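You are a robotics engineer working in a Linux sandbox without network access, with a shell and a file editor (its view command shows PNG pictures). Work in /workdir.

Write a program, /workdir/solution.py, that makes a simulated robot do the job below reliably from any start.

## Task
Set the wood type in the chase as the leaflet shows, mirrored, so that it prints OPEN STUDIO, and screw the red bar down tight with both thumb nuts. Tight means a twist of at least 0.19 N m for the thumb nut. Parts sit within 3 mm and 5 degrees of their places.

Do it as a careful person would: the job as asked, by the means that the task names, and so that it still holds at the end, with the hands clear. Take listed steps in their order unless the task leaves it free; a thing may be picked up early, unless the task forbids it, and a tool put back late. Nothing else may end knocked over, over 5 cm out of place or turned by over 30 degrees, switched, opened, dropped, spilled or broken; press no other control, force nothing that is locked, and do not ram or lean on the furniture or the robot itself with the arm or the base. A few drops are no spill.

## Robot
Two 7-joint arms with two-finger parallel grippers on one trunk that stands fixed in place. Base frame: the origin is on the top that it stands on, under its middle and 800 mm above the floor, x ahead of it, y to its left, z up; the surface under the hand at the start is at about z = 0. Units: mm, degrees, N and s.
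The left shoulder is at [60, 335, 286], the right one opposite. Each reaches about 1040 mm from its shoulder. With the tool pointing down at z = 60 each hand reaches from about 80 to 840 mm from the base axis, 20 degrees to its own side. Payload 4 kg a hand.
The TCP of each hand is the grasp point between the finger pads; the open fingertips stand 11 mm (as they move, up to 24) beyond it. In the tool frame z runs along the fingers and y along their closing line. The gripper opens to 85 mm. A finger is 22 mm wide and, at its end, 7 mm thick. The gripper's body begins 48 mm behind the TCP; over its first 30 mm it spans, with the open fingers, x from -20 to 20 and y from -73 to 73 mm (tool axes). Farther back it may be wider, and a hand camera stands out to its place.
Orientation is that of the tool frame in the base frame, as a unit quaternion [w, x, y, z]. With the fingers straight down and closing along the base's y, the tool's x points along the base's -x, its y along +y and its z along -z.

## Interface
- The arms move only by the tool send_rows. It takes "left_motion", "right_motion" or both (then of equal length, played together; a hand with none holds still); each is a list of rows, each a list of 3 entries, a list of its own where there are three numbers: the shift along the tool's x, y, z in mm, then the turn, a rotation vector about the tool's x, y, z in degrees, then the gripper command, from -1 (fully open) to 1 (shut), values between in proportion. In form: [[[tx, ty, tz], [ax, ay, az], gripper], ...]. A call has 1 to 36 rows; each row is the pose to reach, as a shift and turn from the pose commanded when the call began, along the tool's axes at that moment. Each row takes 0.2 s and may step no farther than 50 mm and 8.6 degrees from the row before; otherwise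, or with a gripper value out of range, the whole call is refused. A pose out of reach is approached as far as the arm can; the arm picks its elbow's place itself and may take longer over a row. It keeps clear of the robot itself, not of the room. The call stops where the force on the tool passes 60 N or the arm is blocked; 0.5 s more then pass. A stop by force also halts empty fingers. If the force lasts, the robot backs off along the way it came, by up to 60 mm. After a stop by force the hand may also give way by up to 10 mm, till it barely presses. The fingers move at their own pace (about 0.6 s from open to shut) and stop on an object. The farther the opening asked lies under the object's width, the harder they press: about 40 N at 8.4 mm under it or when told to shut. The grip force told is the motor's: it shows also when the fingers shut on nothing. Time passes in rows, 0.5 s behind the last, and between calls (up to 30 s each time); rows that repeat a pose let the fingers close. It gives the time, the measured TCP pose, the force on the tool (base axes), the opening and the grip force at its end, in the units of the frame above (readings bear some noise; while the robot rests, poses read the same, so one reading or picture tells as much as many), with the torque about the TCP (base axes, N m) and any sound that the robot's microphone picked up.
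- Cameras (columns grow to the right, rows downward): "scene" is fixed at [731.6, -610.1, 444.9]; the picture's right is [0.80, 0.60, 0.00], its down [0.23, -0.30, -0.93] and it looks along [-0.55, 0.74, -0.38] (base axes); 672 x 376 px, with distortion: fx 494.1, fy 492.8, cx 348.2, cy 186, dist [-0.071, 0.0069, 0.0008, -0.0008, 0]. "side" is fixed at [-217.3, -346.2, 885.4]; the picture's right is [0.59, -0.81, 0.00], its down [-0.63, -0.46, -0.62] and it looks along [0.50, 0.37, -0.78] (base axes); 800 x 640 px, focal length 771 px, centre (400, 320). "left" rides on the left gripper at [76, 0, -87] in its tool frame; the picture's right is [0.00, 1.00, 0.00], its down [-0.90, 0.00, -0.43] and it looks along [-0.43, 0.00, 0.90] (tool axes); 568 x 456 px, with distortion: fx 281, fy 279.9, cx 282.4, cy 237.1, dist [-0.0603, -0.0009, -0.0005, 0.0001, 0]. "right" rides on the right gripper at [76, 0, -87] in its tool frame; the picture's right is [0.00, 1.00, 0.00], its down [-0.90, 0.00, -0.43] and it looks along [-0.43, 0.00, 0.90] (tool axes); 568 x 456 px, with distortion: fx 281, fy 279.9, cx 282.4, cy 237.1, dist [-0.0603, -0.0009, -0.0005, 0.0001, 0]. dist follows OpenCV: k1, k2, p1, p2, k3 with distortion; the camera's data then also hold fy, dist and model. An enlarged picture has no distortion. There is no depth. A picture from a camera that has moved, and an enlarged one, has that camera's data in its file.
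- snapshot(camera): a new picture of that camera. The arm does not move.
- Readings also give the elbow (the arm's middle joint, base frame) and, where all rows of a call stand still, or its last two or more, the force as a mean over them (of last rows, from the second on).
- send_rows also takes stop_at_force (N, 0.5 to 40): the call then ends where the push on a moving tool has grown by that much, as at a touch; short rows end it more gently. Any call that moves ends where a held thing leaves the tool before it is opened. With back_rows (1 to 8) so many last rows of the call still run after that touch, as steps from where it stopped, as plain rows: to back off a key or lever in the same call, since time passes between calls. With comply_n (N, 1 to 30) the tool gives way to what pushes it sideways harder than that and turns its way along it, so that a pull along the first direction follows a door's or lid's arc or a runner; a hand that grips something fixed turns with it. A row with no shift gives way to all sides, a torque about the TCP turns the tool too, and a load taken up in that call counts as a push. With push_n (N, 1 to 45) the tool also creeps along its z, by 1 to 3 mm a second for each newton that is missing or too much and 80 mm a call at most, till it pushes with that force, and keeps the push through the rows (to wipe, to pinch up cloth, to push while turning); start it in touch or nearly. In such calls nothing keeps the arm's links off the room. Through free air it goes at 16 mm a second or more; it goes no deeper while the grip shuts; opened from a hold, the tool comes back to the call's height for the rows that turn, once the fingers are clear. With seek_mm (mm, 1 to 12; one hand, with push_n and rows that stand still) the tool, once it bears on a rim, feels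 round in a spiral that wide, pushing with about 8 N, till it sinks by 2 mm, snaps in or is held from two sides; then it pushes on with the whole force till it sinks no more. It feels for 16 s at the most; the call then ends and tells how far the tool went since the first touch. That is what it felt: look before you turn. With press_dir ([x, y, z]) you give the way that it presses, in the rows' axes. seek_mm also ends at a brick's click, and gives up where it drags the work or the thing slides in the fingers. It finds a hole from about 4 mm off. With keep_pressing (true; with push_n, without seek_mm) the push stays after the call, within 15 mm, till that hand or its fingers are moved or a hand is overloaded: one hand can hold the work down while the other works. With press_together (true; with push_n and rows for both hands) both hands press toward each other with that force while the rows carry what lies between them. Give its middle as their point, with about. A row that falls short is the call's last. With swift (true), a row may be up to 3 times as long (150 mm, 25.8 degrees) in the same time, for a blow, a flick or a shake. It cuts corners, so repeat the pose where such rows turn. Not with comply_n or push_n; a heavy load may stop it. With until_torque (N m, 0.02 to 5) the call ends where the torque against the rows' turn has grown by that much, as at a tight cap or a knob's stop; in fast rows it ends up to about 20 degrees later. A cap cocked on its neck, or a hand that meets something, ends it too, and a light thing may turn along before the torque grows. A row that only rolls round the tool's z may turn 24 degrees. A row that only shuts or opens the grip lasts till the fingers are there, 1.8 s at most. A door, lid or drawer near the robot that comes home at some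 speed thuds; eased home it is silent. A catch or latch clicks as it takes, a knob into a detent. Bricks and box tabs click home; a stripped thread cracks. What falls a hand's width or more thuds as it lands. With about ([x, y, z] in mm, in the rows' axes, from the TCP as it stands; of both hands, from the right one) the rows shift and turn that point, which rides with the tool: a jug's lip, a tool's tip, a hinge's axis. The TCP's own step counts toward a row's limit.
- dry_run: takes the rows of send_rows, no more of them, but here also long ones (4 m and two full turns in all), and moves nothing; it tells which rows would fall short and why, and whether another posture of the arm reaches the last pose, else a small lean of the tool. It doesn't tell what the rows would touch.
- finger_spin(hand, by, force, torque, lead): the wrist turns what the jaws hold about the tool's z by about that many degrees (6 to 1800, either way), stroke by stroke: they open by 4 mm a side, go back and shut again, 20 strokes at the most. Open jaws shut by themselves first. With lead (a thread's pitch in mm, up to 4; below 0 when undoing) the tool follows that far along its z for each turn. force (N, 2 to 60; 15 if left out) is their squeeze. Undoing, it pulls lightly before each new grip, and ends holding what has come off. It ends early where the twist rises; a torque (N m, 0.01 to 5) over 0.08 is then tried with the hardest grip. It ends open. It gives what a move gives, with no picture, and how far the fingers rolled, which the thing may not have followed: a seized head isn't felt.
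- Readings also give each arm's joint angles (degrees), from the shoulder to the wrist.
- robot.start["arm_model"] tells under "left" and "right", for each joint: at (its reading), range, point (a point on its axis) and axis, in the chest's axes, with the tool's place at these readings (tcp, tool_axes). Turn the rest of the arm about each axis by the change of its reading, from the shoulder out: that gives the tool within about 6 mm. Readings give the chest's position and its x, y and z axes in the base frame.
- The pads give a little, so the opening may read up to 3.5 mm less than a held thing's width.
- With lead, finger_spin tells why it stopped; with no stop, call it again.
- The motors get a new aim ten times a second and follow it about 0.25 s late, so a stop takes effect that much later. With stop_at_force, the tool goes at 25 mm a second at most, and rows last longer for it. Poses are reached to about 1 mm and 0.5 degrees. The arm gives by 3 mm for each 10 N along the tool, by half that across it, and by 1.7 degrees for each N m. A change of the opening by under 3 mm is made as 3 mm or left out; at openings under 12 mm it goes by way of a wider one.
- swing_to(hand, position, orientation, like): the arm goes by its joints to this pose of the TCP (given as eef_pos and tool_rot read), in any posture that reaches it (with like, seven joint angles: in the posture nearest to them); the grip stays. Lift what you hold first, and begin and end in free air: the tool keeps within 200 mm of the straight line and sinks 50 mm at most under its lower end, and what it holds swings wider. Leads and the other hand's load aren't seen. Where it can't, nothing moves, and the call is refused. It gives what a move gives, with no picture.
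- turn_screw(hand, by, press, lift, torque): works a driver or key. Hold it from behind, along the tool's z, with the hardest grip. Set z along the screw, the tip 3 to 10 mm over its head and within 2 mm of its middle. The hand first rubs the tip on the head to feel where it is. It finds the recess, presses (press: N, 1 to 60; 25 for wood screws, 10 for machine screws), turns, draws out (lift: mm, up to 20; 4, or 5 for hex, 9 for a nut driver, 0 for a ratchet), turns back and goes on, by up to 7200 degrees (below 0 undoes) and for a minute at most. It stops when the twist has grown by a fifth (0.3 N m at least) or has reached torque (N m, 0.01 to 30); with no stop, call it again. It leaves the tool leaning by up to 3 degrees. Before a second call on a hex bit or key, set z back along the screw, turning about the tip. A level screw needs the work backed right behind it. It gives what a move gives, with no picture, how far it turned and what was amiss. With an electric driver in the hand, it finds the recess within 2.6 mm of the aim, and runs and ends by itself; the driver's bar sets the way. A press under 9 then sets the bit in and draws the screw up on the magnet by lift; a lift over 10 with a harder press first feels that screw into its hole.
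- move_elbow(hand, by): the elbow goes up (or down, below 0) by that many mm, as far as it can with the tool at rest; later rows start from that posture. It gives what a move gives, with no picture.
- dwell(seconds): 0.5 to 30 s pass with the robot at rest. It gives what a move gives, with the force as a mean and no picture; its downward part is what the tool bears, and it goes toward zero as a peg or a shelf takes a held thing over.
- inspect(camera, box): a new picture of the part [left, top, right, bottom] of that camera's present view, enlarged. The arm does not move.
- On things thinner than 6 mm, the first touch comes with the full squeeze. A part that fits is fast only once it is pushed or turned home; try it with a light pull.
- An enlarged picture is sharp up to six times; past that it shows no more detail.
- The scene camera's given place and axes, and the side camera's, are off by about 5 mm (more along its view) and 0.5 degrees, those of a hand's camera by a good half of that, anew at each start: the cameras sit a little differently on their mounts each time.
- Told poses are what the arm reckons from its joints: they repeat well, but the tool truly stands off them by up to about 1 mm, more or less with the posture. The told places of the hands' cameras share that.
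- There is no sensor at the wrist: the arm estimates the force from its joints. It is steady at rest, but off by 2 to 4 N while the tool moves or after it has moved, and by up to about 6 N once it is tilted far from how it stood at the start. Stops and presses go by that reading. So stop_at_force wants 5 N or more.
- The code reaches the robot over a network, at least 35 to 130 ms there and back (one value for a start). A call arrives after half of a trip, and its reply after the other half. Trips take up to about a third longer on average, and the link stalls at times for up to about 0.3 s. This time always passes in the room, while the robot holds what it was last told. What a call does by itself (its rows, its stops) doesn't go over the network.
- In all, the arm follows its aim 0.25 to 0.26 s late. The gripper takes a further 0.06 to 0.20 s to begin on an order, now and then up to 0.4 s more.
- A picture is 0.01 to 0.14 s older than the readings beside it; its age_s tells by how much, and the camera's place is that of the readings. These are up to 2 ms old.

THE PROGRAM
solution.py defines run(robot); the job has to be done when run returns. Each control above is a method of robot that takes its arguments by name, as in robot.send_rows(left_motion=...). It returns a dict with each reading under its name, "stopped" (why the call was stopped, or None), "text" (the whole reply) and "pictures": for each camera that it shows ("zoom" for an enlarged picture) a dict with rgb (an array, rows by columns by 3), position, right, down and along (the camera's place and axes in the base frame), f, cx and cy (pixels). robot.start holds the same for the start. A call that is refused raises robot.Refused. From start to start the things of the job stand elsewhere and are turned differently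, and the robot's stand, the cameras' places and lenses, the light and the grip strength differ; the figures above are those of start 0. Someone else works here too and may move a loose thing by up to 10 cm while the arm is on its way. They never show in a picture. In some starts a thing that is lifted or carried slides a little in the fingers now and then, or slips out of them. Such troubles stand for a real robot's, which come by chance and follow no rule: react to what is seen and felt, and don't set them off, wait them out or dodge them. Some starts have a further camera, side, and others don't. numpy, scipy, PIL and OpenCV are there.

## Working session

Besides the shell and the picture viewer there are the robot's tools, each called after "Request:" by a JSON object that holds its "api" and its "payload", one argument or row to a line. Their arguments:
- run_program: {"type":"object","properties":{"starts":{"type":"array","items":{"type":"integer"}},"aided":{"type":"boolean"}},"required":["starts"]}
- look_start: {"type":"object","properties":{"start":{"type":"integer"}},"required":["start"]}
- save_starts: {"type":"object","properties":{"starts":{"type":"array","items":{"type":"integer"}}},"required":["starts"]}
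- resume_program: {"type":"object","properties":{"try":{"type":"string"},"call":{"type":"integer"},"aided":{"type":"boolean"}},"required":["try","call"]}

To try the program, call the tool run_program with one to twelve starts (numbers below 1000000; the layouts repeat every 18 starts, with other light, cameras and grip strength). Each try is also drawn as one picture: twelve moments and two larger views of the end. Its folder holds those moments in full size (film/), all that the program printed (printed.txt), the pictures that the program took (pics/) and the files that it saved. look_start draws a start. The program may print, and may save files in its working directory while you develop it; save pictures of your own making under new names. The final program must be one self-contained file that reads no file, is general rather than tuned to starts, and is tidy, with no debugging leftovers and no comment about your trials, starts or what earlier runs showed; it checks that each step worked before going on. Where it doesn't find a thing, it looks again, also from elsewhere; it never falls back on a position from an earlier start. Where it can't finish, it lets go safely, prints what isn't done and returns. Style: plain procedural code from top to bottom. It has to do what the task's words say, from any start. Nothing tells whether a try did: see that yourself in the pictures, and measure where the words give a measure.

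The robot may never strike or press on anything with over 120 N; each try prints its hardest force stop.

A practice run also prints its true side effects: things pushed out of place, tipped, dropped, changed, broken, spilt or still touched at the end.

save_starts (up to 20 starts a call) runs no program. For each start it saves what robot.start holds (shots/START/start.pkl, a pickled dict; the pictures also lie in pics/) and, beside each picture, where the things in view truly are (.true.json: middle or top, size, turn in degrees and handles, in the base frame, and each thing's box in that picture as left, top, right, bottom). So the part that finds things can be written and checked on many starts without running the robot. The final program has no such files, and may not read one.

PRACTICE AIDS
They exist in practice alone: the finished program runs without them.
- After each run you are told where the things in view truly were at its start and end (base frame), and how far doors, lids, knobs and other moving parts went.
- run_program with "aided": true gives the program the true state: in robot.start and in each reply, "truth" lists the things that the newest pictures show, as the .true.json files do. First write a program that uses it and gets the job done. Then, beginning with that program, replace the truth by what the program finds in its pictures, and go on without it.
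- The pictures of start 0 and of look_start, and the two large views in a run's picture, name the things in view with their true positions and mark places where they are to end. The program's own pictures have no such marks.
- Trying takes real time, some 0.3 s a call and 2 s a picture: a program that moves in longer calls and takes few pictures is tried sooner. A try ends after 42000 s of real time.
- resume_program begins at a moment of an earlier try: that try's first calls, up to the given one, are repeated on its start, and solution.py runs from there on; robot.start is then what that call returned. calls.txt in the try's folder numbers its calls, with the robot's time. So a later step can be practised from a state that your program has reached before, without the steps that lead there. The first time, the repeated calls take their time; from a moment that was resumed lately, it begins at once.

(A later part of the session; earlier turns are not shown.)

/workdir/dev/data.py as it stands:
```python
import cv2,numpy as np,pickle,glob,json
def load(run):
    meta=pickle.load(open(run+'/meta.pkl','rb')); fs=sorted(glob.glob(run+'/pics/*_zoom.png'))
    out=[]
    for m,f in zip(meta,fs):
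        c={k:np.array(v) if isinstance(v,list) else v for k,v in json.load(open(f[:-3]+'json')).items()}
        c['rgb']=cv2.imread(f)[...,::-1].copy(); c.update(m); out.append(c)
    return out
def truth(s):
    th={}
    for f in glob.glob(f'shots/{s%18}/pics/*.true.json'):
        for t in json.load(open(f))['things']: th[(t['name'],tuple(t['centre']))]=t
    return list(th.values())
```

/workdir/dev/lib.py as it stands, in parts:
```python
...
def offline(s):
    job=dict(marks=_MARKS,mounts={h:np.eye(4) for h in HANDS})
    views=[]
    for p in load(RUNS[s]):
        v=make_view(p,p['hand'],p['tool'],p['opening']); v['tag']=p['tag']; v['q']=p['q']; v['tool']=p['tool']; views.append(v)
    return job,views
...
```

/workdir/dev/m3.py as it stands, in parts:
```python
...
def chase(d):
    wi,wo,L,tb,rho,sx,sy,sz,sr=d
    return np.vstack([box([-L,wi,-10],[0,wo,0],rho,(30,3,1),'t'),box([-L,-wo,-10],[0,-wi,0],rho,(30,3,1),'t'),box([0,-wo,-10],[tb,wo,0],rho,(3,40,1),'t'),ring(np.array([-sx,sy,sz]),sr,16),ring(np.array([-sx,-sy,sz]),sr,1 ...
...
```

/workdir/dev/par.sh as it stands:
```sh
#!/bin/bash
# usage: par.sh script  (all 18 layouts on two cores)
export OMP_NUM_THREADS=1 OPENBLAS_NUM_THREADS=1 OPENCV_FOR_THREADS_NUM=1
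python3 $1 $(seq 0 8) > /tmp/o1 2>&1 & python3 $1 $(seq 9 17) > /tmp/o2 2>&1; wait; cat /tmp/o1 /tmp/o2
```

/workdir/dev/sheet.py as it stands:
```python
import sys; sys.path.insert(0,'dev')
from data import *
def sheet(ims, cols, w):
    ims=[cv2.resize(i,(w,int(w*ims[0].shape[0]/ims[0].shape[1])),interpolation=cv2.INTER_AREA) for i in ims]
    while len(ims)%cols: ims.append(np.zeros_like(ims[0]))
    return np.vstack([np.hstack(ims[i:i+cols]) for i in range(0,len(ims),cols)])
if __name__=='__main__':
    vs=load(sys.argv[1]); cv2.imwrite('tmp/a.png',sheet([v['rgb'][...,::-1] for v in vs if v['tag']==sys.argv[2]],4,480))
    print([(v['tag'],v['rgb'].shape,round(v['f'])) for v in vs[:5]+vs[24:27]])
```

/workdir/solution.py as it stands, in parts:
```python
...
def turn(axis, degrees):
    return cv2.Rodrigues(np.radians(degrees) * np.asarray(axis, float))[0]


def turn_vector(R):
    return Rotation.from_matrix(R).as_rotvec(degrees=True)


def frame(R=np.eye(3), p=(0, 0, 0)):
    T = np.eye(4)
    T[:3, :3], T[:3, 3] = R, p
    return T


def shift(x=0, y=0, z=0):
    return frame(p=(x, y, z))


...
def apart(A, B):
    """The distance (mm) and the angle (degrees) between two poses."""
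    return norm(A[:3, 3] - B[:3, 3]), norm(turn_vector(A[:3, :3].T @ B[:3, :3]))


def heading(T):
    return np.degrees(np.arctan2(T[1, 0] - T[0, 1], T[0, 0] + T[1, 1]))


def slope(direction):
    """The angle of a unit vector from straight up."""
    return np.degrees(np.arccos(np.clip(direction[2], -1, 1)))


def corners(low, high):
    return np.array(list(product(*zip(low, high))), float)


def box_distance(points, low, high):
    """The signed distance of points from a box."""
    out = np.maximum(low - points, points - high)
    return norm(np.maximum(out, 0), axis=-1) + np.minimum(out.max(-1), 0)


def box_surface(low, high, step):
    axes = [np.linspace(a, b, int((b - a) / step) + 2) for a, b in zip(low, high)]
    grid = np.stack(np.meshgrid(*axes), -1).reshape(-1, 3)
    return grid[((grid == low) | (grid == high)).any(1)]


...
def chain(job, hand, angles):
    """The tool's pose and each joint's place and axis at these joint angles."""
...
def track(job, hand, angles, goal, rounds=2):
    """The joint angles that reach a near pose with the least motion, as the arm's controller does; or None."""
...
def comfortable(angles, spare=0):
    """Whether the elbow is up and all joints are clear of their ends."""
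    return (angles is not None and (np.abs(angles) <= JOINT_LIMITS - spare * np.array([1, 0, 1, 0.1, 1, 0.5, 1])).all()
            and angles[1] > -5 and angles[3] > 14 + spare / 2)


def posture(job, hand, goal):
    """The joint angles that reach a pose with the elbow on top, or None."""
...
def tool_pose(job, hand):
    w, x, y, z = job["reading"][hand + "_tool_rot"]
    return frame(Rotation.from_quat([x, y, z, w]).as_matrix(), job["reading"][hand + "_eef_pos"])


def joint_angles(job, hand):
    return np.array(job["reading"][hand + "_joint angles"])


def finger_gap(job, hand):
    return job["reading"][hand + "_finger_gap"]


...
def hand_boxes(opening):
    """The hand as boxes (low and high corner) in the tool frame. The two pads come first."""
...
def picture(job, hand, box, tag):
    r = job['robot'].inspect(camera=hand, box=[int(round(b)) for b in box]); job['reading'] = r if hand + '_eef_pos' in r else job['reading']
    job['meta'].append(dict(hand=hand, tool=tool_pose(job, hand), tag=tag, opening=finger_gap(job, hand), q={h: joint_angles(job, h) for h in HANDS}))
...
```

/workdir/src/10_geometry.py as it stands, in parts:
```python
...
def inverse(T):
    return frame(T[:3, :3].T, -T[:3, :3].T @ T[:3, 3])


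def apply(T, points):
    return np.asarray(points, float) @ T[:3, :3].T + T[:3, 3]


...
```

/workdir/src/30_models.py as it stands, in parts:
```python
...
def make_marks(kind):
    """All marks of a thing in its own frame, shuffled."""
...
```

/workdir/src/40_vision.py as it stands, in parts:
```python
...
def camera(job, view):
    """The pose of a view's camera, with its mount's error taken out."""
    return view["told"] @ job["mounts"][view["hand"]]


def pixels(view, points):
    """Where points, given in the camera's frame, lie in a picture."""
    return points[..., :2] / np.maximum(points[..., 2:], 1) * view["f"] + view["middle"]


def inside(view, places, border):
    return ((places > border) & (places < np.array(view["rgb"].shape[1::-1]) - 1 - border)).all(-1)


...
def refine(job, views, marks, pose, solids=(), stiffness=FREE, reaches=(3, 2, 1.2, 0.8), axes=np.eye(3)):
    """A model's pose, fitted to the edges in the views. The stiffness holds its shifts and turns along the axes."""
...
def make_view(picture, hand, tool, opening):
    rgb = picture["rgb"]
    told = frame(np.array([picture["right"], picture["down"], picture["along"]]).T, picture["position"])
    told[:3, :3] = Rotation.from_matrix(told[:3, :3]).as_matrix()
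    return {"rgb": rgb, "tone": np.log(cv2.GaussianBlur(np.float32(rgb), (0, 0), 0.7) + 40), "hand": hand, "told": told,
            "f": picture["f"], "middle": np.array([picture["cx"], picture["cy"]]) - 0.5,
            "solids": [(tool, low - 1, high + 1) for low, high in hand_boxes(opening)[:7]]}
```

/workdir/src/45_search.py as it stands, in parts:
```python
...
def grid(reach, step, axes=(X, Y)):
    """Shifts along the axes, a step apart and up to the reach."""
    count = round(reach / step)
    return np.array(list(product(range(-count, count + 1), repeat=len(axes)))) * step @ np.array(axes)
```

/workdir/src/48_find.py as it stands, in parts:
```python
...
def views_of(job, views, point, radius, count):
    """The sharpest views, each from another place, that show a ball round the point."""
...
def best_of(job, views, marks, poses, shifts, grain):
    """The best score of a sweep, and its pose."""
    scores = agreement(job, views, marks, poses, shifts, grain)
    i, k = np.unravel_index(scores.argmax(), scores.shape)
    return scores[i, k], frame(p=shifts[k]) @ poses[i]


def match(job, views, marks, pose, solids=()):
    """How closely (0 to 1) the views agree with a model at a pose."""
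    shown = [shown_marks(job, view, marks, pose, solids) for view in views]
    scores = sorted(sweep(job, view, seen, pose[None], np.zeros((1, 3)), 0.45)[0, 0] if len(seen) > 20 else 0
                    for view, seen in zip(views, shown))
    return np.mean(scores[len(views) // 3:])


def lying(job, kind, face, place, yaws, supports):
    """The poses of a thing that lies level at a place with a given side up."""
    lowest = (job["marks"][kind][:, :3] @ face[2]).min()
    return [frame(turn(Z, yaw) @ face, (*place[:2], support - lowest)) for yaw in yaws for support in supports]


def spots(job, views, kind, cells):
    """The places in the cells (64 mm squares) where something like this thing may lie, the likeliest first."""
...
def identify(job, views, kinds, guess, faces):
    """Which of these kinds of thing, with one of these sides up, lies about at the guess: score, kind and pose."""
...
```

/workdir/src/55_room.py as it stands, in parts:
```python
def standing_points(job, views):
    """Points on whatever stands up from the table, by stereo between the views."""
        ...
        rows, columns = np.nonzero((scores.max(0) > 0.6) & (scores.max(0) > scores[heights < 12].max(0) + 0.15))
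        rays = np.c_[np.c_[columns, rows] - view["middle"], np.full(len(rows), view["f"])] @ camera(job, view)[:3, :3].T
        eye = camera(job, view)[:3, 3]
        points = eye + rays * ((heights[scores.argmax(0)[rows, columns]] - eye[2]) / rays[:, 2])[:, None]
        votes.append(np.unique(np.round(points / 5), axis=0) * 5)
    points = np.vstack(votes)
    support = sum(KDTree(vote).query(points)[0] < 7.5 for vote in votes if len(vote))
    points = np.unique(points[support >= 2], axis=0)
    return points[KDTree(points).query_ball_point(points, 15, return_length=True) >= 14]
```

View /workdir/tmp/a.png

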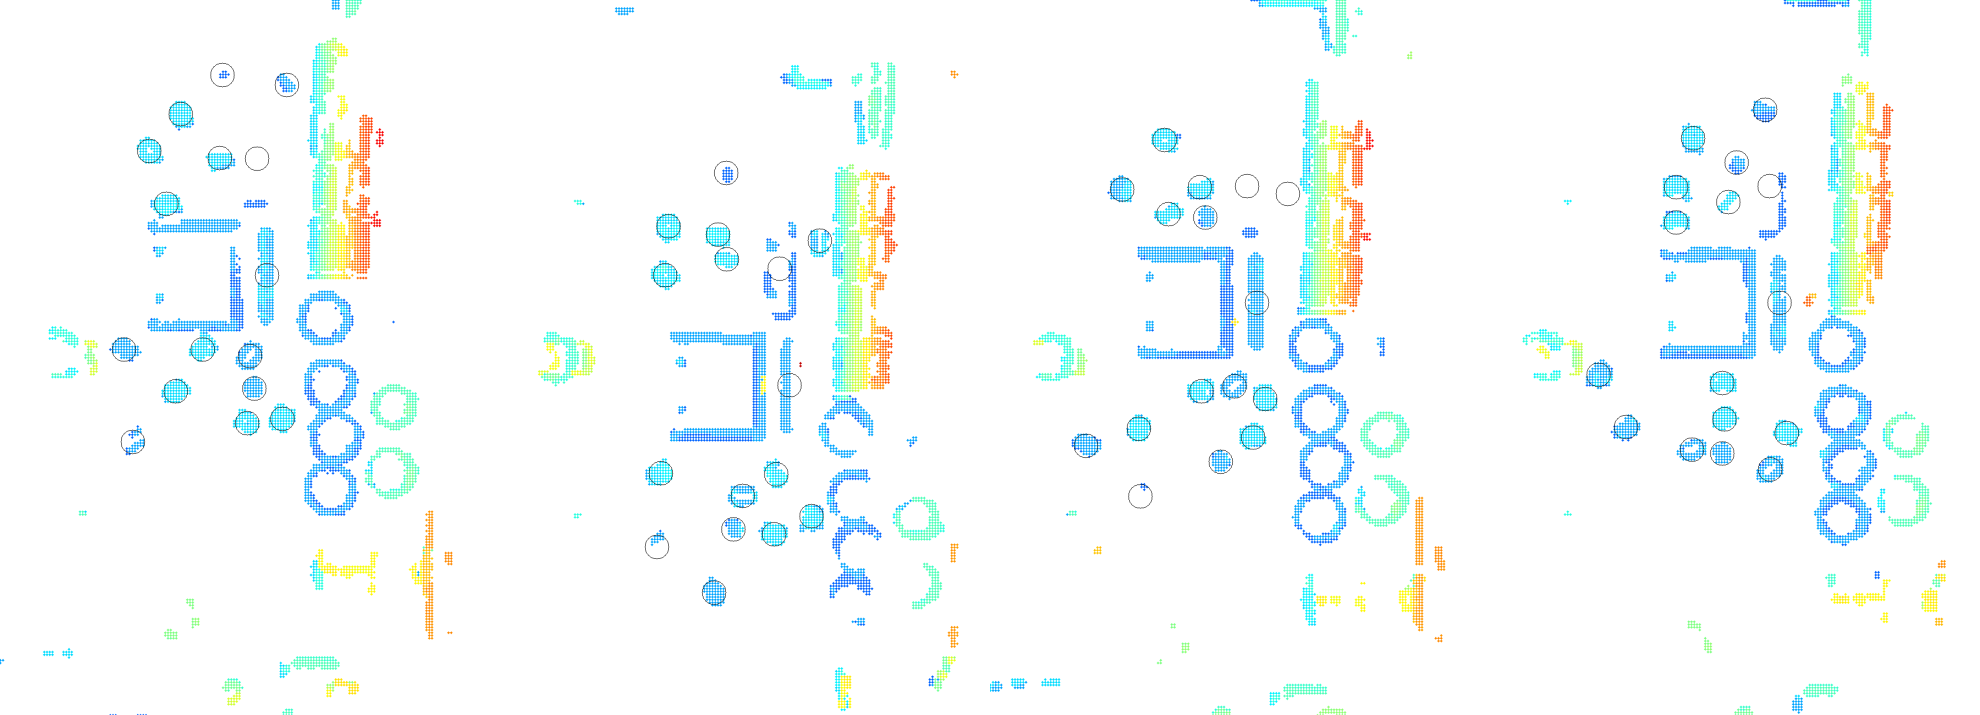

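```bash
cd /workdir && cat > /tmp/t.py <<'EOF'
exec(open('dev/lib.py').read())
for s in map(int,sys.argv[1:]):
    job,views=offline(s); job['chase'],job['mounts']=pickle.load(open('tmp/cal%d.pkl'%s,'rb'))
    xs,ys=np.arange(-200,300,1.),np.arange(-450,450,1.); G=np.stack(np.meshgrid(xs,ys,[-3.],indexing='ij'),-1)[:,:,0]
    num=0;den=1e-3
    for v in views:
        if v['tag']!='tile': continue
        u=pixels(v,apply(inverse(camera(job,v))@job['chase'],G)); t=cv2.remap(v['tone'],np.float32(u),None,cv2.INTER_LINEAR); ok=inside(v,u,2)
        num=num+ok*(t[...,0]-t[...,2]<.12); den=den+ok
    m=num/den; px=np.percentile(m[:,abs(ys)<200],60,axis=1)>.5; py=np.percentile(m[abs(xs)<70],70,axis=0)>.5
    run=lambda p,a:(a[(a<0)&~p].max(),a[(a>0)&~p].min())
    print(s,run(px,xs),run(py,ys),job['chase'][:2,3])
EOF
dev/par.sh /tmp/t.py | sed 's/np.float64//g'
```

```text
0 ((-100.0), (125.0)) ((-311.0), (310.0)) [254.13 100.66]
1 ((-101.0), (125.0)) ((-310.0), (153.0)) [255.17  99.25]
2 ((-100.0), (125.0)) ((-310.0), (311.0)) [304.23  50.19]
3 ((-101.0), (125.0)) ((-311.0), (311.0)) [254.27  99.35]
4 ((-101.0), (125.0)) ((-311.0), (311.0)) [305.6  -51.39]
5 ((-100.0), (124.0)) ((-310.0), (310.0)) [304.92  -0.5 ]
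6 ((-100.0), (125.0)) ((-310.0), (311.0)) [304.77  50.61]
7 ((-100.0), (127.0)) ((-311.0), (311.0)) [304.96  51.21]
8 ((-100.0), (125.0)) ((-311.0), (310.0)) [305.    49.53]
9 ((-101.0), (125.0)) ((-311.0), (312.0)) [305.79   0.36]
10 ((-100.0), (125.0)) ((-311.0), (310.0)) [304.93  50.76]
11 ((-101.0), (161.0)) ((-312.0), (311.0)) [257.05  49.43]
12 ((-100.0), (126.0)) ((-310.0), (312.0)) [304.99  99.42]
13 ((-100.0), (161.0)) ((-310.0), (311.0)) [304.33 100.13]
14 ((-100.0), (125.0)) ((-310.0), (310.0)) [303.85  50.12]
15 ((-101.0), (125.0)) ((-311.0), (312.0)) [255.01 149.99]
16 ((-100.0), (125.0)) ((-309.0), (311.0)) [254.16  -0.87]
17 ((-100.0), (125.0)) ((-310.0), (310.0)) [254.14 100.64]
```

```bash
cd /workdir
cat > src/00_head.py <<'EOF'
"""Sets OPEN STUDIO in wood type, mirrored, in the chase and screws the red bar down. Units: mm, degrees, N."""
from itertools import product

import cv2
import numpy as np
from numpy.linalg import norm
from scipy.optimize import least_squares
from scipy.spatial import KDTree
from scipy.spatial.transform import Rotation

X, Y, Z = np.eye(3)

# The robot.
HANDS = ("right", "left")
SIDE = {"right": -1, "left": 1}
DOWN = np.diag([-1.0, 1.0, -1.0])
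JOINT_LIMITS = np.array([160, 110, 75, 144, 130, 112, 165])
OPEN, SHUT = 85, 0

# The things. A part's frame is at its middle, with y toward a letter's top. The chase's frame is at the middle of its
# floor, with x toward the head wall.
WIDTHS = {"O": 34, "P": 30, "E": 26, "N": 33, "S": 29, "T": 28, "U": 31, "D": 32, "I": 13}
SIZES = {letter: (width, 42, 23) for letter, width in WIDTHS.items()}
SIZES.update(spacer=(22, 42, 16), strip=(169, 13, 16), bar=(169, 46, 9), nut=(26, 26, 13), chase=(161, 194, 12))
RELIEF, WALL, BOARD, FLOOR, HEAD, INNER = 3, 12, 9, 12, 68.5, 85
STUDS = np.array([(-64.6, -44, 21.7), (-64.6, 44, 21.7)])
BOARD_BOX = np.array([(-100, -310, -FLOOR), (125, 310, BOARD - FLOOR)])
CHASE_BOXES = np.array([((HEAD, -97, -3), (80.5, 97, WALL)), ((-80.5, -97, -3), (HEAD, -INNER, WALL)),
                        ((-80.5, INNER, -3), (HEAD, 97, WALL))] + [(top - (4, 4, top[2]), top + (4, 4, 0)) for top in STUDS])

# The forme: its lines from the robot's right to its left, and the twist that the nuts get (N m).
LINES = (["spacer", *"OPEN", "spacer"], [*"STUDIO"])
TIGHT = 0.26

# A picture is read into maps: eight for the directions of edges, then one for each colour.
INK, WOOD, PALE, BRASS, RED = range(8, 13)

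# How firmly a fit holds a pose's shifts and turns.
FREE = (0.05,) * 6
LEVEL = (0.05, 0.05, 100, 100, 100, 0.05)

# The turns that bring each side of a box up, its face first.
FACES = [Rotation.from_euler("xy", angles, degrees=True).as_matrix()
         for angles in ((0, 0), (0, 90), (0, -90), (90, 0), (-90, 0), (180, 0))]
EOF
cat > src/25_space.py <<'EOF'


# ---------------------------------------------------------------- free space

def part_boxes(kind):
    half = np.array(SIZES[kind]) / 2
    if kind in WIDTHS:
        return [(-half, half - RELIEF * Z), ((2.3, 2.3, 0) - half, half - (2.3, 2.3, 0))]
    return [(-half, half)]


def solids(job, but=None):
    """The chase and the parts whose places are known, each as a pose and a box's corners."""
    return [(job["chase"], *box) for box in CHASE_BOXES if job["chase"] is not None] + [
        (part["pose"], *box) for part in job["parts"] if part is not but and part["pose"] is not None
        for box in part_boxes(part["kind"])]


def ground(job, points):
    """The height of the table, the board or the chase's floor under points."""
    if job["chase"] is None:
        return np.full(len(points), FLOOR)
    local = apply(inverse(job["chase"]), points)[:, :2]
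    on_board = box_distance(local, BOARD_BOX[0, :2], BOARD_BOX[1, :2]) < 0
    return np.where((np.abs(local) < np.array(SIZES["chase"][:2]) / 2).all(1), FLOOR, BOARD * on_board)


def obstacles(job, hand, but=None):
    """What a hand must keep clear of, as balls (middle and radius): the things, the room and the robot itself."""
    groups = [(apply(T, box_surface(low, high, 4)), 0) for T, low, high in solids(job, but)] + [(job["room"], 4)]
    if job["chase"] is not None:
        rim = box_surface(*BOARD_BOX, 4)
        groups.append((apply(job["chase"], rim[box_distance(rim[:, :2], *BOARD_BOX[:, :2]) > -1]), 0))
    groups.append((np.linspace(0 * Z, 900 * Z, 46), 60))
    for arm in HANDS:
        tool, places, _ = chain(job, arm, joint_angles(job, arm))
        groups.append((np.linspace(places[1] * (1, 1, 0), places[1], 16), 60))
        if arm != hand:
            joints = [places[1], places[3], places[5], tool[:3, 3]]
            groups += [(np.linspace(a, b, 20), radius) for a, b, radius in zip(joints, joints[1:], (72, 65, 110))]
    return np.vstack([np.c_[points, np.full(len(points), radius)] for points, radius in groups])


def clearance(job, balls, tool, boxes):
    """How far boxes in the tool's frame stay from the balls and the ground, up to 30 mm."""
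    local = apply(inverse(tool), balls[:, :3])
    points = apply(tool, np.vstack([corners(*box) for box in boxes]))
    gap = min((points[:, 2] - ground(job, points)).min(), 30)
    near = box_distance(local, boxes[:, 0].min(0), boxes[:, 1].max(0)) - balls[:, 3] < gap
    local, radii = local[near], balls[near, 3]
    return min((box_distance(local, *box) - radii).min(initial=gap) for box in boxes)


def load_boxes(job, hand):
    """The hand as it is, with what it holds."""
    boxes = hand_boxes(finger_gap(job, hand))
    if job["held"] is None or job["held"]["hand"] != hand:
        return boxes
    half = np.array(SIZES[job["held"]["kind"]]) / 2
    points = apply(job["held"]["pose"], corners(-half, half))
    return np.vstack([boxes, [(points.min(0), points.max(0))]])


# ---------------------------------------------------------------- moving

def line(start, goal, step=45, long_way=False):
    """Poses at even steps from one pose to another. The long way, the tool rolls round the other side."""
    change = start[:3, :3].T @ goal[:3, :3]
    roll = heading(change)
    lean = turn_vector(change @ turn(Z, -roll))
    roll -= long_way * np.copysign(360, roll)
    count = int(max(norm(goal[:3, 3] - start[:3, 3]) / step, (abs(roll) + norm(lean)) / 8.3)) + 1
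    return [frame(start[:3, :3] @ turn(lean, k) @ turn(Z, roll * k), (1 - k) * start[:3, 3] + k * goal[:3, 3])
            for k in np.arange(1, count + 1) / count]


def send(job, hand, poses, opening=None, **options):
    """Moves the tool through poses, with a new opening if one is given. Tells whether nothing stopped it."""
    if opening is not None:
        job["opening"][hand] = opening
    grip = float(np.clip(1 - job["opening"][hand] / 42.5, -1, 1))
    for first in range(0, len(poses), 36):
        steps = inverse(tool_pose(job, hand)) @ np.array(poses[first:first + 36])
        rows = [[T[:3, 3].tolist(), turn_vector(T[:3, :3]).tolist(), grip] for T in steps]
        job["reading"] = job["robot"].send_rows(**{hand + "_motion": rows}, **options)
        if job["reading"]["stopped"]:
            return False
    return True


def straight(job, hand, goal, step=25, opening=None, **options):
    return send(job, hand, line(tool_pose(job, hand), goal, step) + [goal], opening, **options)


def set_fingers(job, hand, opening):
    send(job, hand, [tool_pose(job, hand)] * 2, opening)


def settle(job, hand, goal):
    """Takes out what is left of a move's error. For free air only."""
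    for _ in range(4):
        distance, angle = apart(tool_pose(job, hand), goal)
        if distance < 0.25 and angle < 0.15:
            break
        straight(job, hand, goal)


def route(job, hand, goal):
    """Poses that lead to a goal clear of everything and within the joints' ranges, or None."""
    start, balls, boxes = tool_pose(job, hand), obstacles(job, hand), load_boxes(job, hand)
    needed = min(12, clearance(job, balls, start, boxes) - 1, clearance(job, balls, goal, boxes) - 1)
    ways = [[]]
    for height, hub in product((0, 200, 300), (None, (380, 0), (400, 250 * SIDE[hand]), (400, -150 * SIDE[hand]))):
        up, over = (shift(z=max(height - T[2, 3], 0)) @ T for T in (start, goal))
        middle = [frame(turn(Z, heading(T @ frame(DOWN))) @ DOWN, (*hub, max(height, 130))) for T in (up, over)] if hub else []
        ways.append([up, *middle, over])
    for way, long_way in product(ways, (False, True)):
        stops = [start, *way, goal]
        poses = [T for k, (a, b) in enumerate(zip(stops, stops[1:])) if max(apart(a, b)) > 0.01
                 for T in line(a, b, 35, long_way and k == len(way) // 2)]
        angles = joint_angles(job, hand)
        for T in poses:
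            before, angles = angles, track(job, hand, angles, T)
            if not comfortable(angles) or np.abs(angles - before).max() > 25 or clearance(job, balls, T, boxes) < needed:
                break
        else:
            return poses
    return None


def swing(job, hand, goal):
    """Goes to a high pose by the joints, ending with the elbow on top."""
    x, y, z, w = Rotation.from_matrix(goal[:3, :3]).as_quat()
    job["reading"] = job["robot"].swing_to(hand=hand, position=goal[:3, 3].tolist(), orientation=[w, x, y, z],
                                           like=posture(job, hand, goal).tolist())


def go(job, hand, goal, opening=None):
    """Travels to a pose in free air. Tells whether the tool got there."""
    if abs(joint_angles(job, hand)[2]) > 30:
        job["reading"] = job["robot"].move_elbow(hand=hand, by=300)
    poses = route(job, hand, goal)
    if poses is None or not send(job, hand, poses + [goal] * 2, opening):
        return False
    distance, angle = apart(tool_pose(job, hand), goal)
    return distance < 4 and angle < 3


def side_pose(hand, x, y, z=350):
    """The tool pointing down, on the hand's own side for y above zero, with its camera looking outward."""
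    return frame(turn(Z, 90 * SIDE[hand]) @ DOWN, (x, y * SIDE[hand], z))


def park(job, hand):
    """Takes a hand up and out to its own side."""
    home = side_pose(hand, 330, 560)
    if apart(tool_pose(job, hand), home)[0] > 10 and not go(job, hand, home):
        straight(job, hand, shift(z=home[2, 3] - tool_pose(job, hand)[2, 3]) @ tool_pose(job, hand), 45)
        swing(job, hand, home)


def use(job, hand):
    """Makes room for a hand by parking the other."""
    park(job, HANDS[hand == HANDS[0]])
EOF
cat > src/50_survey.py <<'EOF'


# ---------------------------------------------------------------- looking

def photograph(job, hand, box):
    """A view of a part of the hand camera's picture."""
    job["reading"] = job["robot"].inspect(camera=hand, box=[int(side) for side in box])
    view = make_view(job["reading"]["pictures"]["zoom"], hand, tool_pose(job, hand), finger_gap(job, hand))
    for arm in HANDS:
        shoulder = chain(job, arm, joint_angles(job, arm))[1][1]
        view["solids"].append((frame(p=shoulder), -np.r_[42, 42, shoulder[2]], np.full(3, 42)))
    return view


def close_up(job, hand, point, radius):
    """A view of a ball round a point."""
    lens = job["robot"].start["pictures"][hand]
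    local = apply(inverse(tool_pose(job, hand) @ job["lenses"][hand] @ job["mounts"][hand]), point)
    slant = local[:2] / local[2]
    middle = lens["f"] * slant * (1 - 0.06 * min(slant @ slant, 1.5)) + (lens["cx"], lens["cy"])
    half = np.clip(radius * lens["f"] * norm(local) / local[2] ** 2, 45, 228) * np.array([284 / 228, 1])
    middle = np.clip(middle, half, np.array([568, 456]) - half)
    return photograph(job, hand, [*middle - half, *middle + half])


def station_views(job, hand):
    """The whole picture and three sharper parts of it."""
    return [photograph(job, hand, (0, 0, 568, 456))] + [photograph(job, hand, (u, 45, u + 258, 252)) for u in (20, 155, 290)]


def survey(job, offset):
    """Views of all of the work place, from a zigzag of stations for each hand."""
    views = []
    for hand in HANDS[::-1]:
        use(job, hand)
        for x, y in np.array([(380, 476), (450, 356), (330, 236), (400, 116), (250, -4), (380, -124)]) + offset:
            if go(job, hand, side_pose(hand, x, y), OPEN):
                views += station_views(job, hand)
    return views


def work_cells():
    return np.array(list(product(range(24, 540, 64), range(-560, 600, 64), [0])))


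def find_chase(job, views):
    """The chase's pose, or None."""
    guesses = [job["chase"]] if job["chase"] is not None else [pose for _, pose in spots(job, views, "chase", work_cells())[:6]]
    found = [identify(job, views, ["chase"], guess, FACES[:1]) for guess in guesses]
    score, _, pose = max(found, key=lambda entry: entry[0], default=(0, None, None))
    return frame(turn(Z, heading(pose)), (*pose[:2, 3], FLOOR)) if score > 0.65 else None


def find_landmarks(job, views):
    """Some letters that stand level and are well seen. Each hand's views are read alone, as the mounts aren't known yet."""
    landmarks = []
    for hand in HANDS:
        own = [view for view in views if view["hand"] == hand]
        for _, guess in spots(job, own, "U", work_cells())[:8]:
            score, kind, pose = identify(job, views_of(job, own, guess[:3, 3], 25, 2), list(WIDTHS), guess, FACES[:1])
            under = ground(job, pose[:3, 3] + grid(25, 25))
            if (score > 0.68 and kind != "I" and slope(pose[:3, 2]) < 12 and np.ptp(under) == 0
                    and all(apart(pose, other)[0] > 25 for _, other in landmarks)):
                landmarks.append((kind, lying(job, kind, FACES[0], pose[:2, 3], [heading(pose)], under[:1])[0]))
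    return landmarks


def circle_round(job, hand, landmarks):
    """Close views of a landmark, with the tool turned and leaning in different ways."""
    use(job, hand)
    balls, views = obstacles(job, hand), []
    for _, pose in sorted(landmarks, key=lambda entry: norm(entry[1][:2, 3] - (340, 80 * SIDE[hand]))):
        stands = [frame(turn(Z, yaw * SIDE[hand]) @ turn(X, lean) @ DOWN, pose[:3, 3]) @ shift(z=-110)
                  for yaw, lean in ((0, 0), (90, 20), (90, -20), (180, 0), (270, 0))]
        for T in stands:
            if posture(job, hand, T) is not None and clearance(job, balls, T, hand_boxes(OPEN)) > 20 and go(job, hand, T):
                views.append(close_up(job, hand, pose[:3, 3], 70))
        if len(views) >= 4:
            break
    return views


def calibrate(job, views, landmarks):
    """Fits the errors of both cameras' mounts to where the views show the landmarks. Tells whether they agree."""
    sights = []
    for number, (kind, pose) in enumerate(landmarks):
        marks = job["marks"][kind]
        for view in views_of(job, views, pose[:3, 3], 28, 30):
            poses = [frame(p=depth * view["told"][:3, 2]) @ pose @ frame(turn(Z, yaw)) for depth in (-7, 0, 7) for yaw in (-2, 0, 2)]
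            seen = best_of(job, [view], marks[:300], poses, grid(14, 1), 0.8)[1]
            seen = refine(job, [view], marks, seen, stiffness=(0.05, 0.05, 0.2, 100, 100, 0.05), reaches=(1.2, 1, 0.8))
            if match(job, [view], marks, seen) > 0.7:
                sights.append((number, view, apply(inverse(view["told"]) @ seen, 10 * Z)))
    places = np.array([apply(pose, 10 * Z) for _, pose in landmarks])
    doubt = np.r_[(4, 4, 8, 0.4, 0.4, 0.4) * 2, (20, 20, 1) * len(places)]

    def misses(x):
        mounts, points = dict(zip(HANDS, map(twist, x[:12].reshape(2, 6)))), places + x[12:].reshape(-1, 3)
        rays = [np.cross(apply(inverse(view["told"] @ mounts[view["hand"]]), points[number]), seen / norm(seen))
                / (0.12 + 0.2 * seen[2] / view["f"]) for number, view, seen in sights]
        return np.r_[np.ravel(rays), x / doubt]

    fit = least_squares(misses, np.zeros(len(doubt)), loss="soft_l1", x_scale=doubt)
    job["mounts"] = dict(zip(HANDS, map(twist, fit.x[:12].reshape(2, 6))))
    note("calibrate", len(sights), fit.x[:12], np.median(np.abs(fit.fun)), "z", fit.x[14::3], [(n, v["hand"][0], round(s[2]), round(float(norm(e)), 1)) for (n, v, s), e in zip(sights, fit.fun[:3 * len(sights)].reshape(-1, 3)) if s[2] < 260 or norm(e) > 3])
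    return len(sights) >= 16 and np.median(np.abs(fit.fun)) < 1.5
EOF
python3 - <<'EOF'
p='/workdir/src/55_room.py'; s=open(p).read()
s=s.replace('''    return points[KDTree(points).query_ball_point(points, 15, return_length=True) >= 14]
''','''    off_board = box_distance(apply(inverse(job["chase"]), points)[:, :2], *BOARD_BOX[:, :2]) > np.where(points[:, 2] > 45, 25, 5)
    crowd = KDTree(points).query_ball_point(points, 20, return_length=True)
    return points[off_board & (crowd >= np.where(points[:, 2] > 100, 30, 15))]
''')
open(p,'w').write(s)
EOF
rm src/50_calibrate.py
cat > dev/debug.py <<'EOF'


# ---- dev only
import pickle as _pickle
np.set_printoptions(precision=2, suppress=True, linewidth=250, legacy="1.25")
_META, _JOB = [], {}
def note(*a): print("[%.0f #%d]" % (_JOB["job"]["reading"]["time"], len(_META)) if _JOB else "", *[round(float(x), 2) if isinstance(x, (float, np.floating)) else x for x in a], flush=True)
def show(T): return np.r_[T[:3, 3], turn_vector(T[:3, :3])]
_photograph = photograph
def photograph(job, hand, box):
    _JOB["job"] = job
    v = _photograph(job, hand, box)
    _META.append(dict(hand=hand, tool=tool_pose(job, hand), opening=finger_gap(job, hand), tag="wide" if box[2] - box[0] > 567 else "tile" if box[1] == 45 and box[3] == 252 else "close", q={h: joint_angles(job, h) for h in HANDS},
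                      parts=[dict(p) for p in job["parts"]], chase=job["chase"], mounts=dict(job["mounts"]), held=job["held"] and dict(job["held"])))
    _pickle.dump(_META, open("meta.pkl", "wb"))
    return v
_send = send
def send(job, hand, poses, opening=None, **options):
    _JOB["job"] = job
    ok = _send(job, hand, poses, opening, **options)
    r = job["reading"]; extra = [l[:160] for l in r["text"].splitlines() if not l.startswith(("left_", "right_", "time", "chest", "right joints", "left joints", "stopped"))]
    if not ok or extra: note("  send", hand, (r["stopped"] or "")[:140], extra, "F", r[hand + "_force"], "off %.1f %.1f" % apart(tool_pose(job, hand), poses[-1]))
    return ok
_route = route
def route(job, hand, goal):
    r = _route(job, hand, goal)
    if r is None: note("  no route", hand, show(tool_pose(job, hand)), show(goal), joint_angles(job, hand))
    return r
EOF
cat > build.sh <<'EOF'
#!/bin/bash
# build.sh [extra dev files]: solution.py = src/*.py + dev/debug.py + extras
cd /workdir; cat src/*.py dev/debug.py "$@" > solution.py; python3 -m py_compile solution.py && wc -l solution.py
EOF
chmod +x build.sh
cat > dev/t_cal.py <<'EOF'
def run(robot):
    job = {"robot": robot, "reading": robot.start, "marks": {kind: make_marks(kind) for kind in SIZES}, "chase": None, "parts": [], "held": None,
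           "room": np.zeros((0, 3)), "mounts": {hand: np.eye(4) for hand in HANDS}, "opening": {hand: OPEN for hand in HANDS}}
    job["lenses"] = {h: inverse(tool_pose(job, h)) @ make_view(robot.start["pictures"][h], h, np.eye(4), 85)["told"] for h in HANDS}
    for h in HANDS: straight(job, h, shift(z=350 - tool_pose(job, h)[2, 3]) @ tool_pose(job, h), 45)
    for h in sorted(HANDS, key=lambda h: -SIDE[h] * tool_pose(job, h)[1, 3]): park(job, h)
    views = survey(job, (0, 0)); note("surveyed", len(views))
    job["chase"] = find_chase(job, [v for v in views if v["hand"] == "right"]); note("chase", show(job["chase"]))
    job["room"] = standing_points(job, views[::4])
    L = find_landmarks(job, views); note([(k, p[:3, 3]) for k, p in L])
    for h in HANDS: views += circle_round(job, h, L)
    note(calibrate(job, views, L))
    job["chase"] = find_chase(job, views); note("chase", show(job["chase"]))
    for h in HANDS[::-1]:
        use(job, h)
        for y, yaw in ((-70, 90), (0, 90), (70, 90), (70, 270), (-70, 270)):
            T = job["chase"] @ frame(turn(Z, yaw * SIDE[h]) @ DOWN, (30, y, 70))
            if go(job, h, T):
                v = close_up(job, h, apply(job["chase"], (0, 0, 12)), 150)
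                note(h, y, yaw, show(inverse(job["chase"]) @ refine(job, [v], job["marks"]["chase"], job["chase"], stiffness=LEVEL, reaches=(1.5, 1, .7))), show(inverse(T) @ tool_pose(job, h)), joint_angles(job, h))
EOF
./build.sh dev/t_cal.py
```

```text
897 solution.py
```

Request:
{"api": "run_program", "payload": {
  "starts": [7,11]
}}

```text
start 7: the program crashed; ended at 14 s after 8 calls; force stops 0; side effects: none; picture: runs/013_start7/film.png
truly, at the start (base frame, mm): blank spacer middle [452.0, -149.0, 17.0], turned 139.0 degrees; letter o block middle [247.0, 260.0, 21.0], turned -90.0 degrees; letter p block middle [360.0, -250.0, 21.0], turned -170.0 degrees; letter e block middle [247.0, 196.0, 21.0], turned -90.0 degrees; letter n block middle [432.0, -240.0, 21.0], turned -69.0 degrees; blank spacer middle [140.0, -276.0, 8.0], turned -122.0 degrees; letter s block middle [187.0, -203.0, 16.0], turned -93.0 degrees; letter t block middle [331.0, 260.0, 21.0], turned -90.0 degrees; letter u block middle [387.0, -101.0, 21.0], turned 172.0 degrees; letter d block middle [280.0, -190.0, 21.0], turned -104.0 degrees; letter i block middle [331.0, 196.0, 21.0], turned -90.0 degrees; letter o block middle [247.0, 324.0, 21.0], turned -90.0 degrees; spacing strip middle [435.0, 50.0, 17.0], turned -90.0 degrees; red foot bar middle [417.0, 262.0, 14.0], turned -90.0 degrees; thumb nut middle [423.0, 438.0, 7.0], turned -70.0 degrees; thumb nut middle [473.0, -91.0, 11.0], turned -21.0 degrees
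truly, at the end (base frame, mm): blank spacer middle [452.0, -149.0, 17.0], turned 139.0 degrees; letter o block middle [247.0, 260.0, 21.0], turned -90.0 degrees; letter p block middle [360.0, -250.0, 21.0], turned -170.0 degrees; letter e block middle [247.0, 196.0, 21.0], turned -90.0 degrees; letter n block middle [432.0, -240.0, 21.0], turned -69.0 degrees; blank spacer middle [140.0, -276.0, 8.0], turned -122.0 degrees; letter s block middle [187.0, -203.0, 16.0], turned -93.0 degrees; letter t block middle [331.0, 260.0, 21.0], turned -90.0 degrees; letter u block middle [387.0, -101.0, 21.0], turned 172.0 degrees; letter d block middle [280.0, -190.0, 21.0], turned -104.0 degrees; letter i block middle [331.0, 196.0, 21.0], turned -90.0 degrees; letter o block middle [247.0, 324.0, 21.0], turned -90.0 degrees; spacing strip middle [435.0, 50.0, 17.0], turned -90.0 degrees; red foot bar middle [417.0, 262.0, 14.0], turned -90.0 degrees; thumb nut middle [423.0, 438.0, 7.0], turned -70.0 degrees; thumb nut middle [473.0, -91.0, 11.0], turned -21.0 degrees
Traceback (most recent call last):
  File "solution.py", line 884, in run
    views = survey(job, (0, 0)); note("surveyed", len(views))
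  File "solution.py", line 746, in survey
    views += station_views(job, hand)
             ~~~~~~~~~~~~~^^^^^^^^^^^
  File "solution.py", line 736, in station_views
    return [photograph(job, hand, (0, 0, 568, 456))] + [photograph(job, hand, (u, 45, u + 258, 252)) for u in (20, 155, 290)]
            ~~~~~~~~~~^^^^^^^^^^^^^^^^^^^^^^^^^^^^^
  File "solution.py", line 861, in photograph
    v = _photograph(job, hand, box)
  File "solution.py", line 716, in photograph
    view = make_view(job["reading"]["pictures"]["zoom"], hand, tool_pose(job, hand), finger_gap(job, hand))
                                                               ~~~~~~~~~^^^^^^^^^^^
  File "solution.py", line 162, in tool_pose
    w, x, y, z = job["reading"][hand + "_tool_rot"]
                 ~~~~~~~~~~~~~~^^^^^^^^^^^^^^^^^^^^
KeyError: 'left_tool_rot'

start 11: the program crashed; ended at 14 s after 7 calls; force stops 0; side effects: none; picture: runs/013_start11/film.png
truly, at the start (base frame, mm): blank spacer middle [402.0, -98.0, 17.0], turned 24.0 degrees; letter o block middle [197.0, 260.0, 21.0], turned -90.0 degrees; letter p block middle [281.0, -96.0, 21.0], turned -90.0 degrees; letter e block middle [158.0, 210.0, 21.0], turned 86.0 degrees; letter n block middle [302.0, -160.0, 21.0], turned 137.0 degrees; blank spacer middle [222.0, -339.0, 8.0], turned 110.0 degrees; letter s block middle [243.0, -278.0, 17.0], turned 51.0 degrees; letter t block middle [281.0, 260.0, 21.0], turned -90.0 degrees; letter u block middle [406.0, -235.0, 21.0], turned 1.0 degrees; letter d block middle [51.0, -82.0, 12.0], turned -174.0 degrees; letter i block middle [292.0, 199.0, 21.0], turned -15.0 degrees; letter o block middle [195.0, 351.0, 21.0], turned 157.0 degrees; spacing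 strip middle [385.0, 50.0, 17.0], turned -90.0 degrees; red foot bar middle [381.0, 342.0, 14.0], turned -69.0 degrees; thumb nut middle [281.0, 324.0, 16.0], turned -90.0 degrees; thumb nut middle [335.0, -254.0, 16.0], turned 24.0 degrees
truly, at the end (base frame, mm): blank spacer middle [402.0, -98.0, 17.0], turned 24.0 degrees; letter o block middle [197.0, 260.0, 21.0], turned -90.0 degrees; letter p block middle [281.0, -96.0, 21.0], turned -90.0 degrees; letter e block middle [158.0, 210.0, 21.0], turned 86.0 degrees; letter n block middle [302.0, -160.0, 21.0], turned 137.0 degrees; blank spacer middle [222.0, -339.0, 8.0], turned 110.0 degrees; letter s block middle [243.0, -278.0, 17.0], turned 51.0 degrees; letter t block middle [281.0, 260.0, 21.0], turned -90.0 degrees; letter u block middle [406.0, -235.0, 21.0], turned 1.0 degrees; letter d block middle [51.0, -82.0, 12.0], turned -174.0 degrees; letter i block middle [292.0, 199.0, 21.0], turned -15.0 degrees; letter o block middle [195.0, 351.0, 21.0], turned 157.0 degrees; spacing strip middle [385.0, 50.0, 17.0], turned -90.0 degrees; red foot bar middle [381.0, 342.0, 14.0], turned -69.0 degrees; thumb nut middle [281.0, 324.0, 16.0], turned -90.0 degrees; thumb nut middle [335.0, -254.0, 16.0], turned 24.0 degrees
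Traceback (most recent call last):
  File "solution.py", line 884, in run
    views = survey(job, (0, 0)); note("surveyed", len(views))
  File "solution.py", line 746, in survey
    views += station_views(job, hand)
             ~~~~~~~~~~~~~^^^^^^^^^^^
  File "solution.py", line 736, in station_views
    return [photograph(job, hand, (0, 0, 568, 456))] + [photograph(job, hand, (u, 45, u + 258, 252)) for u in (20, 155, 290)]
            ~~~~~~~~~~^^^^^^^^^^^^^^^^^^^^^^^^^^^^^
  File "solution.py", line 861, in photograph
    v = _photograph(job, hand, box)
  File "solution.py", line 716, in photograph
    view = make_view(job["reading"]["pictures"]["zoom"], hand, tool_pose(job, hand), finger_gap(job, hand))
                                                               ~~~~~~~~~^^^^^^^^^^^
  File "solution.py", line 162, in tool_pose
    w, x, y, z = job["reading"][hand + "_tool_rot"]
                 ~~~~~~~~~~~~~~^^^^^^^^^^^^^^^^^^^^
KeyError: 'left_tool_rot'
```

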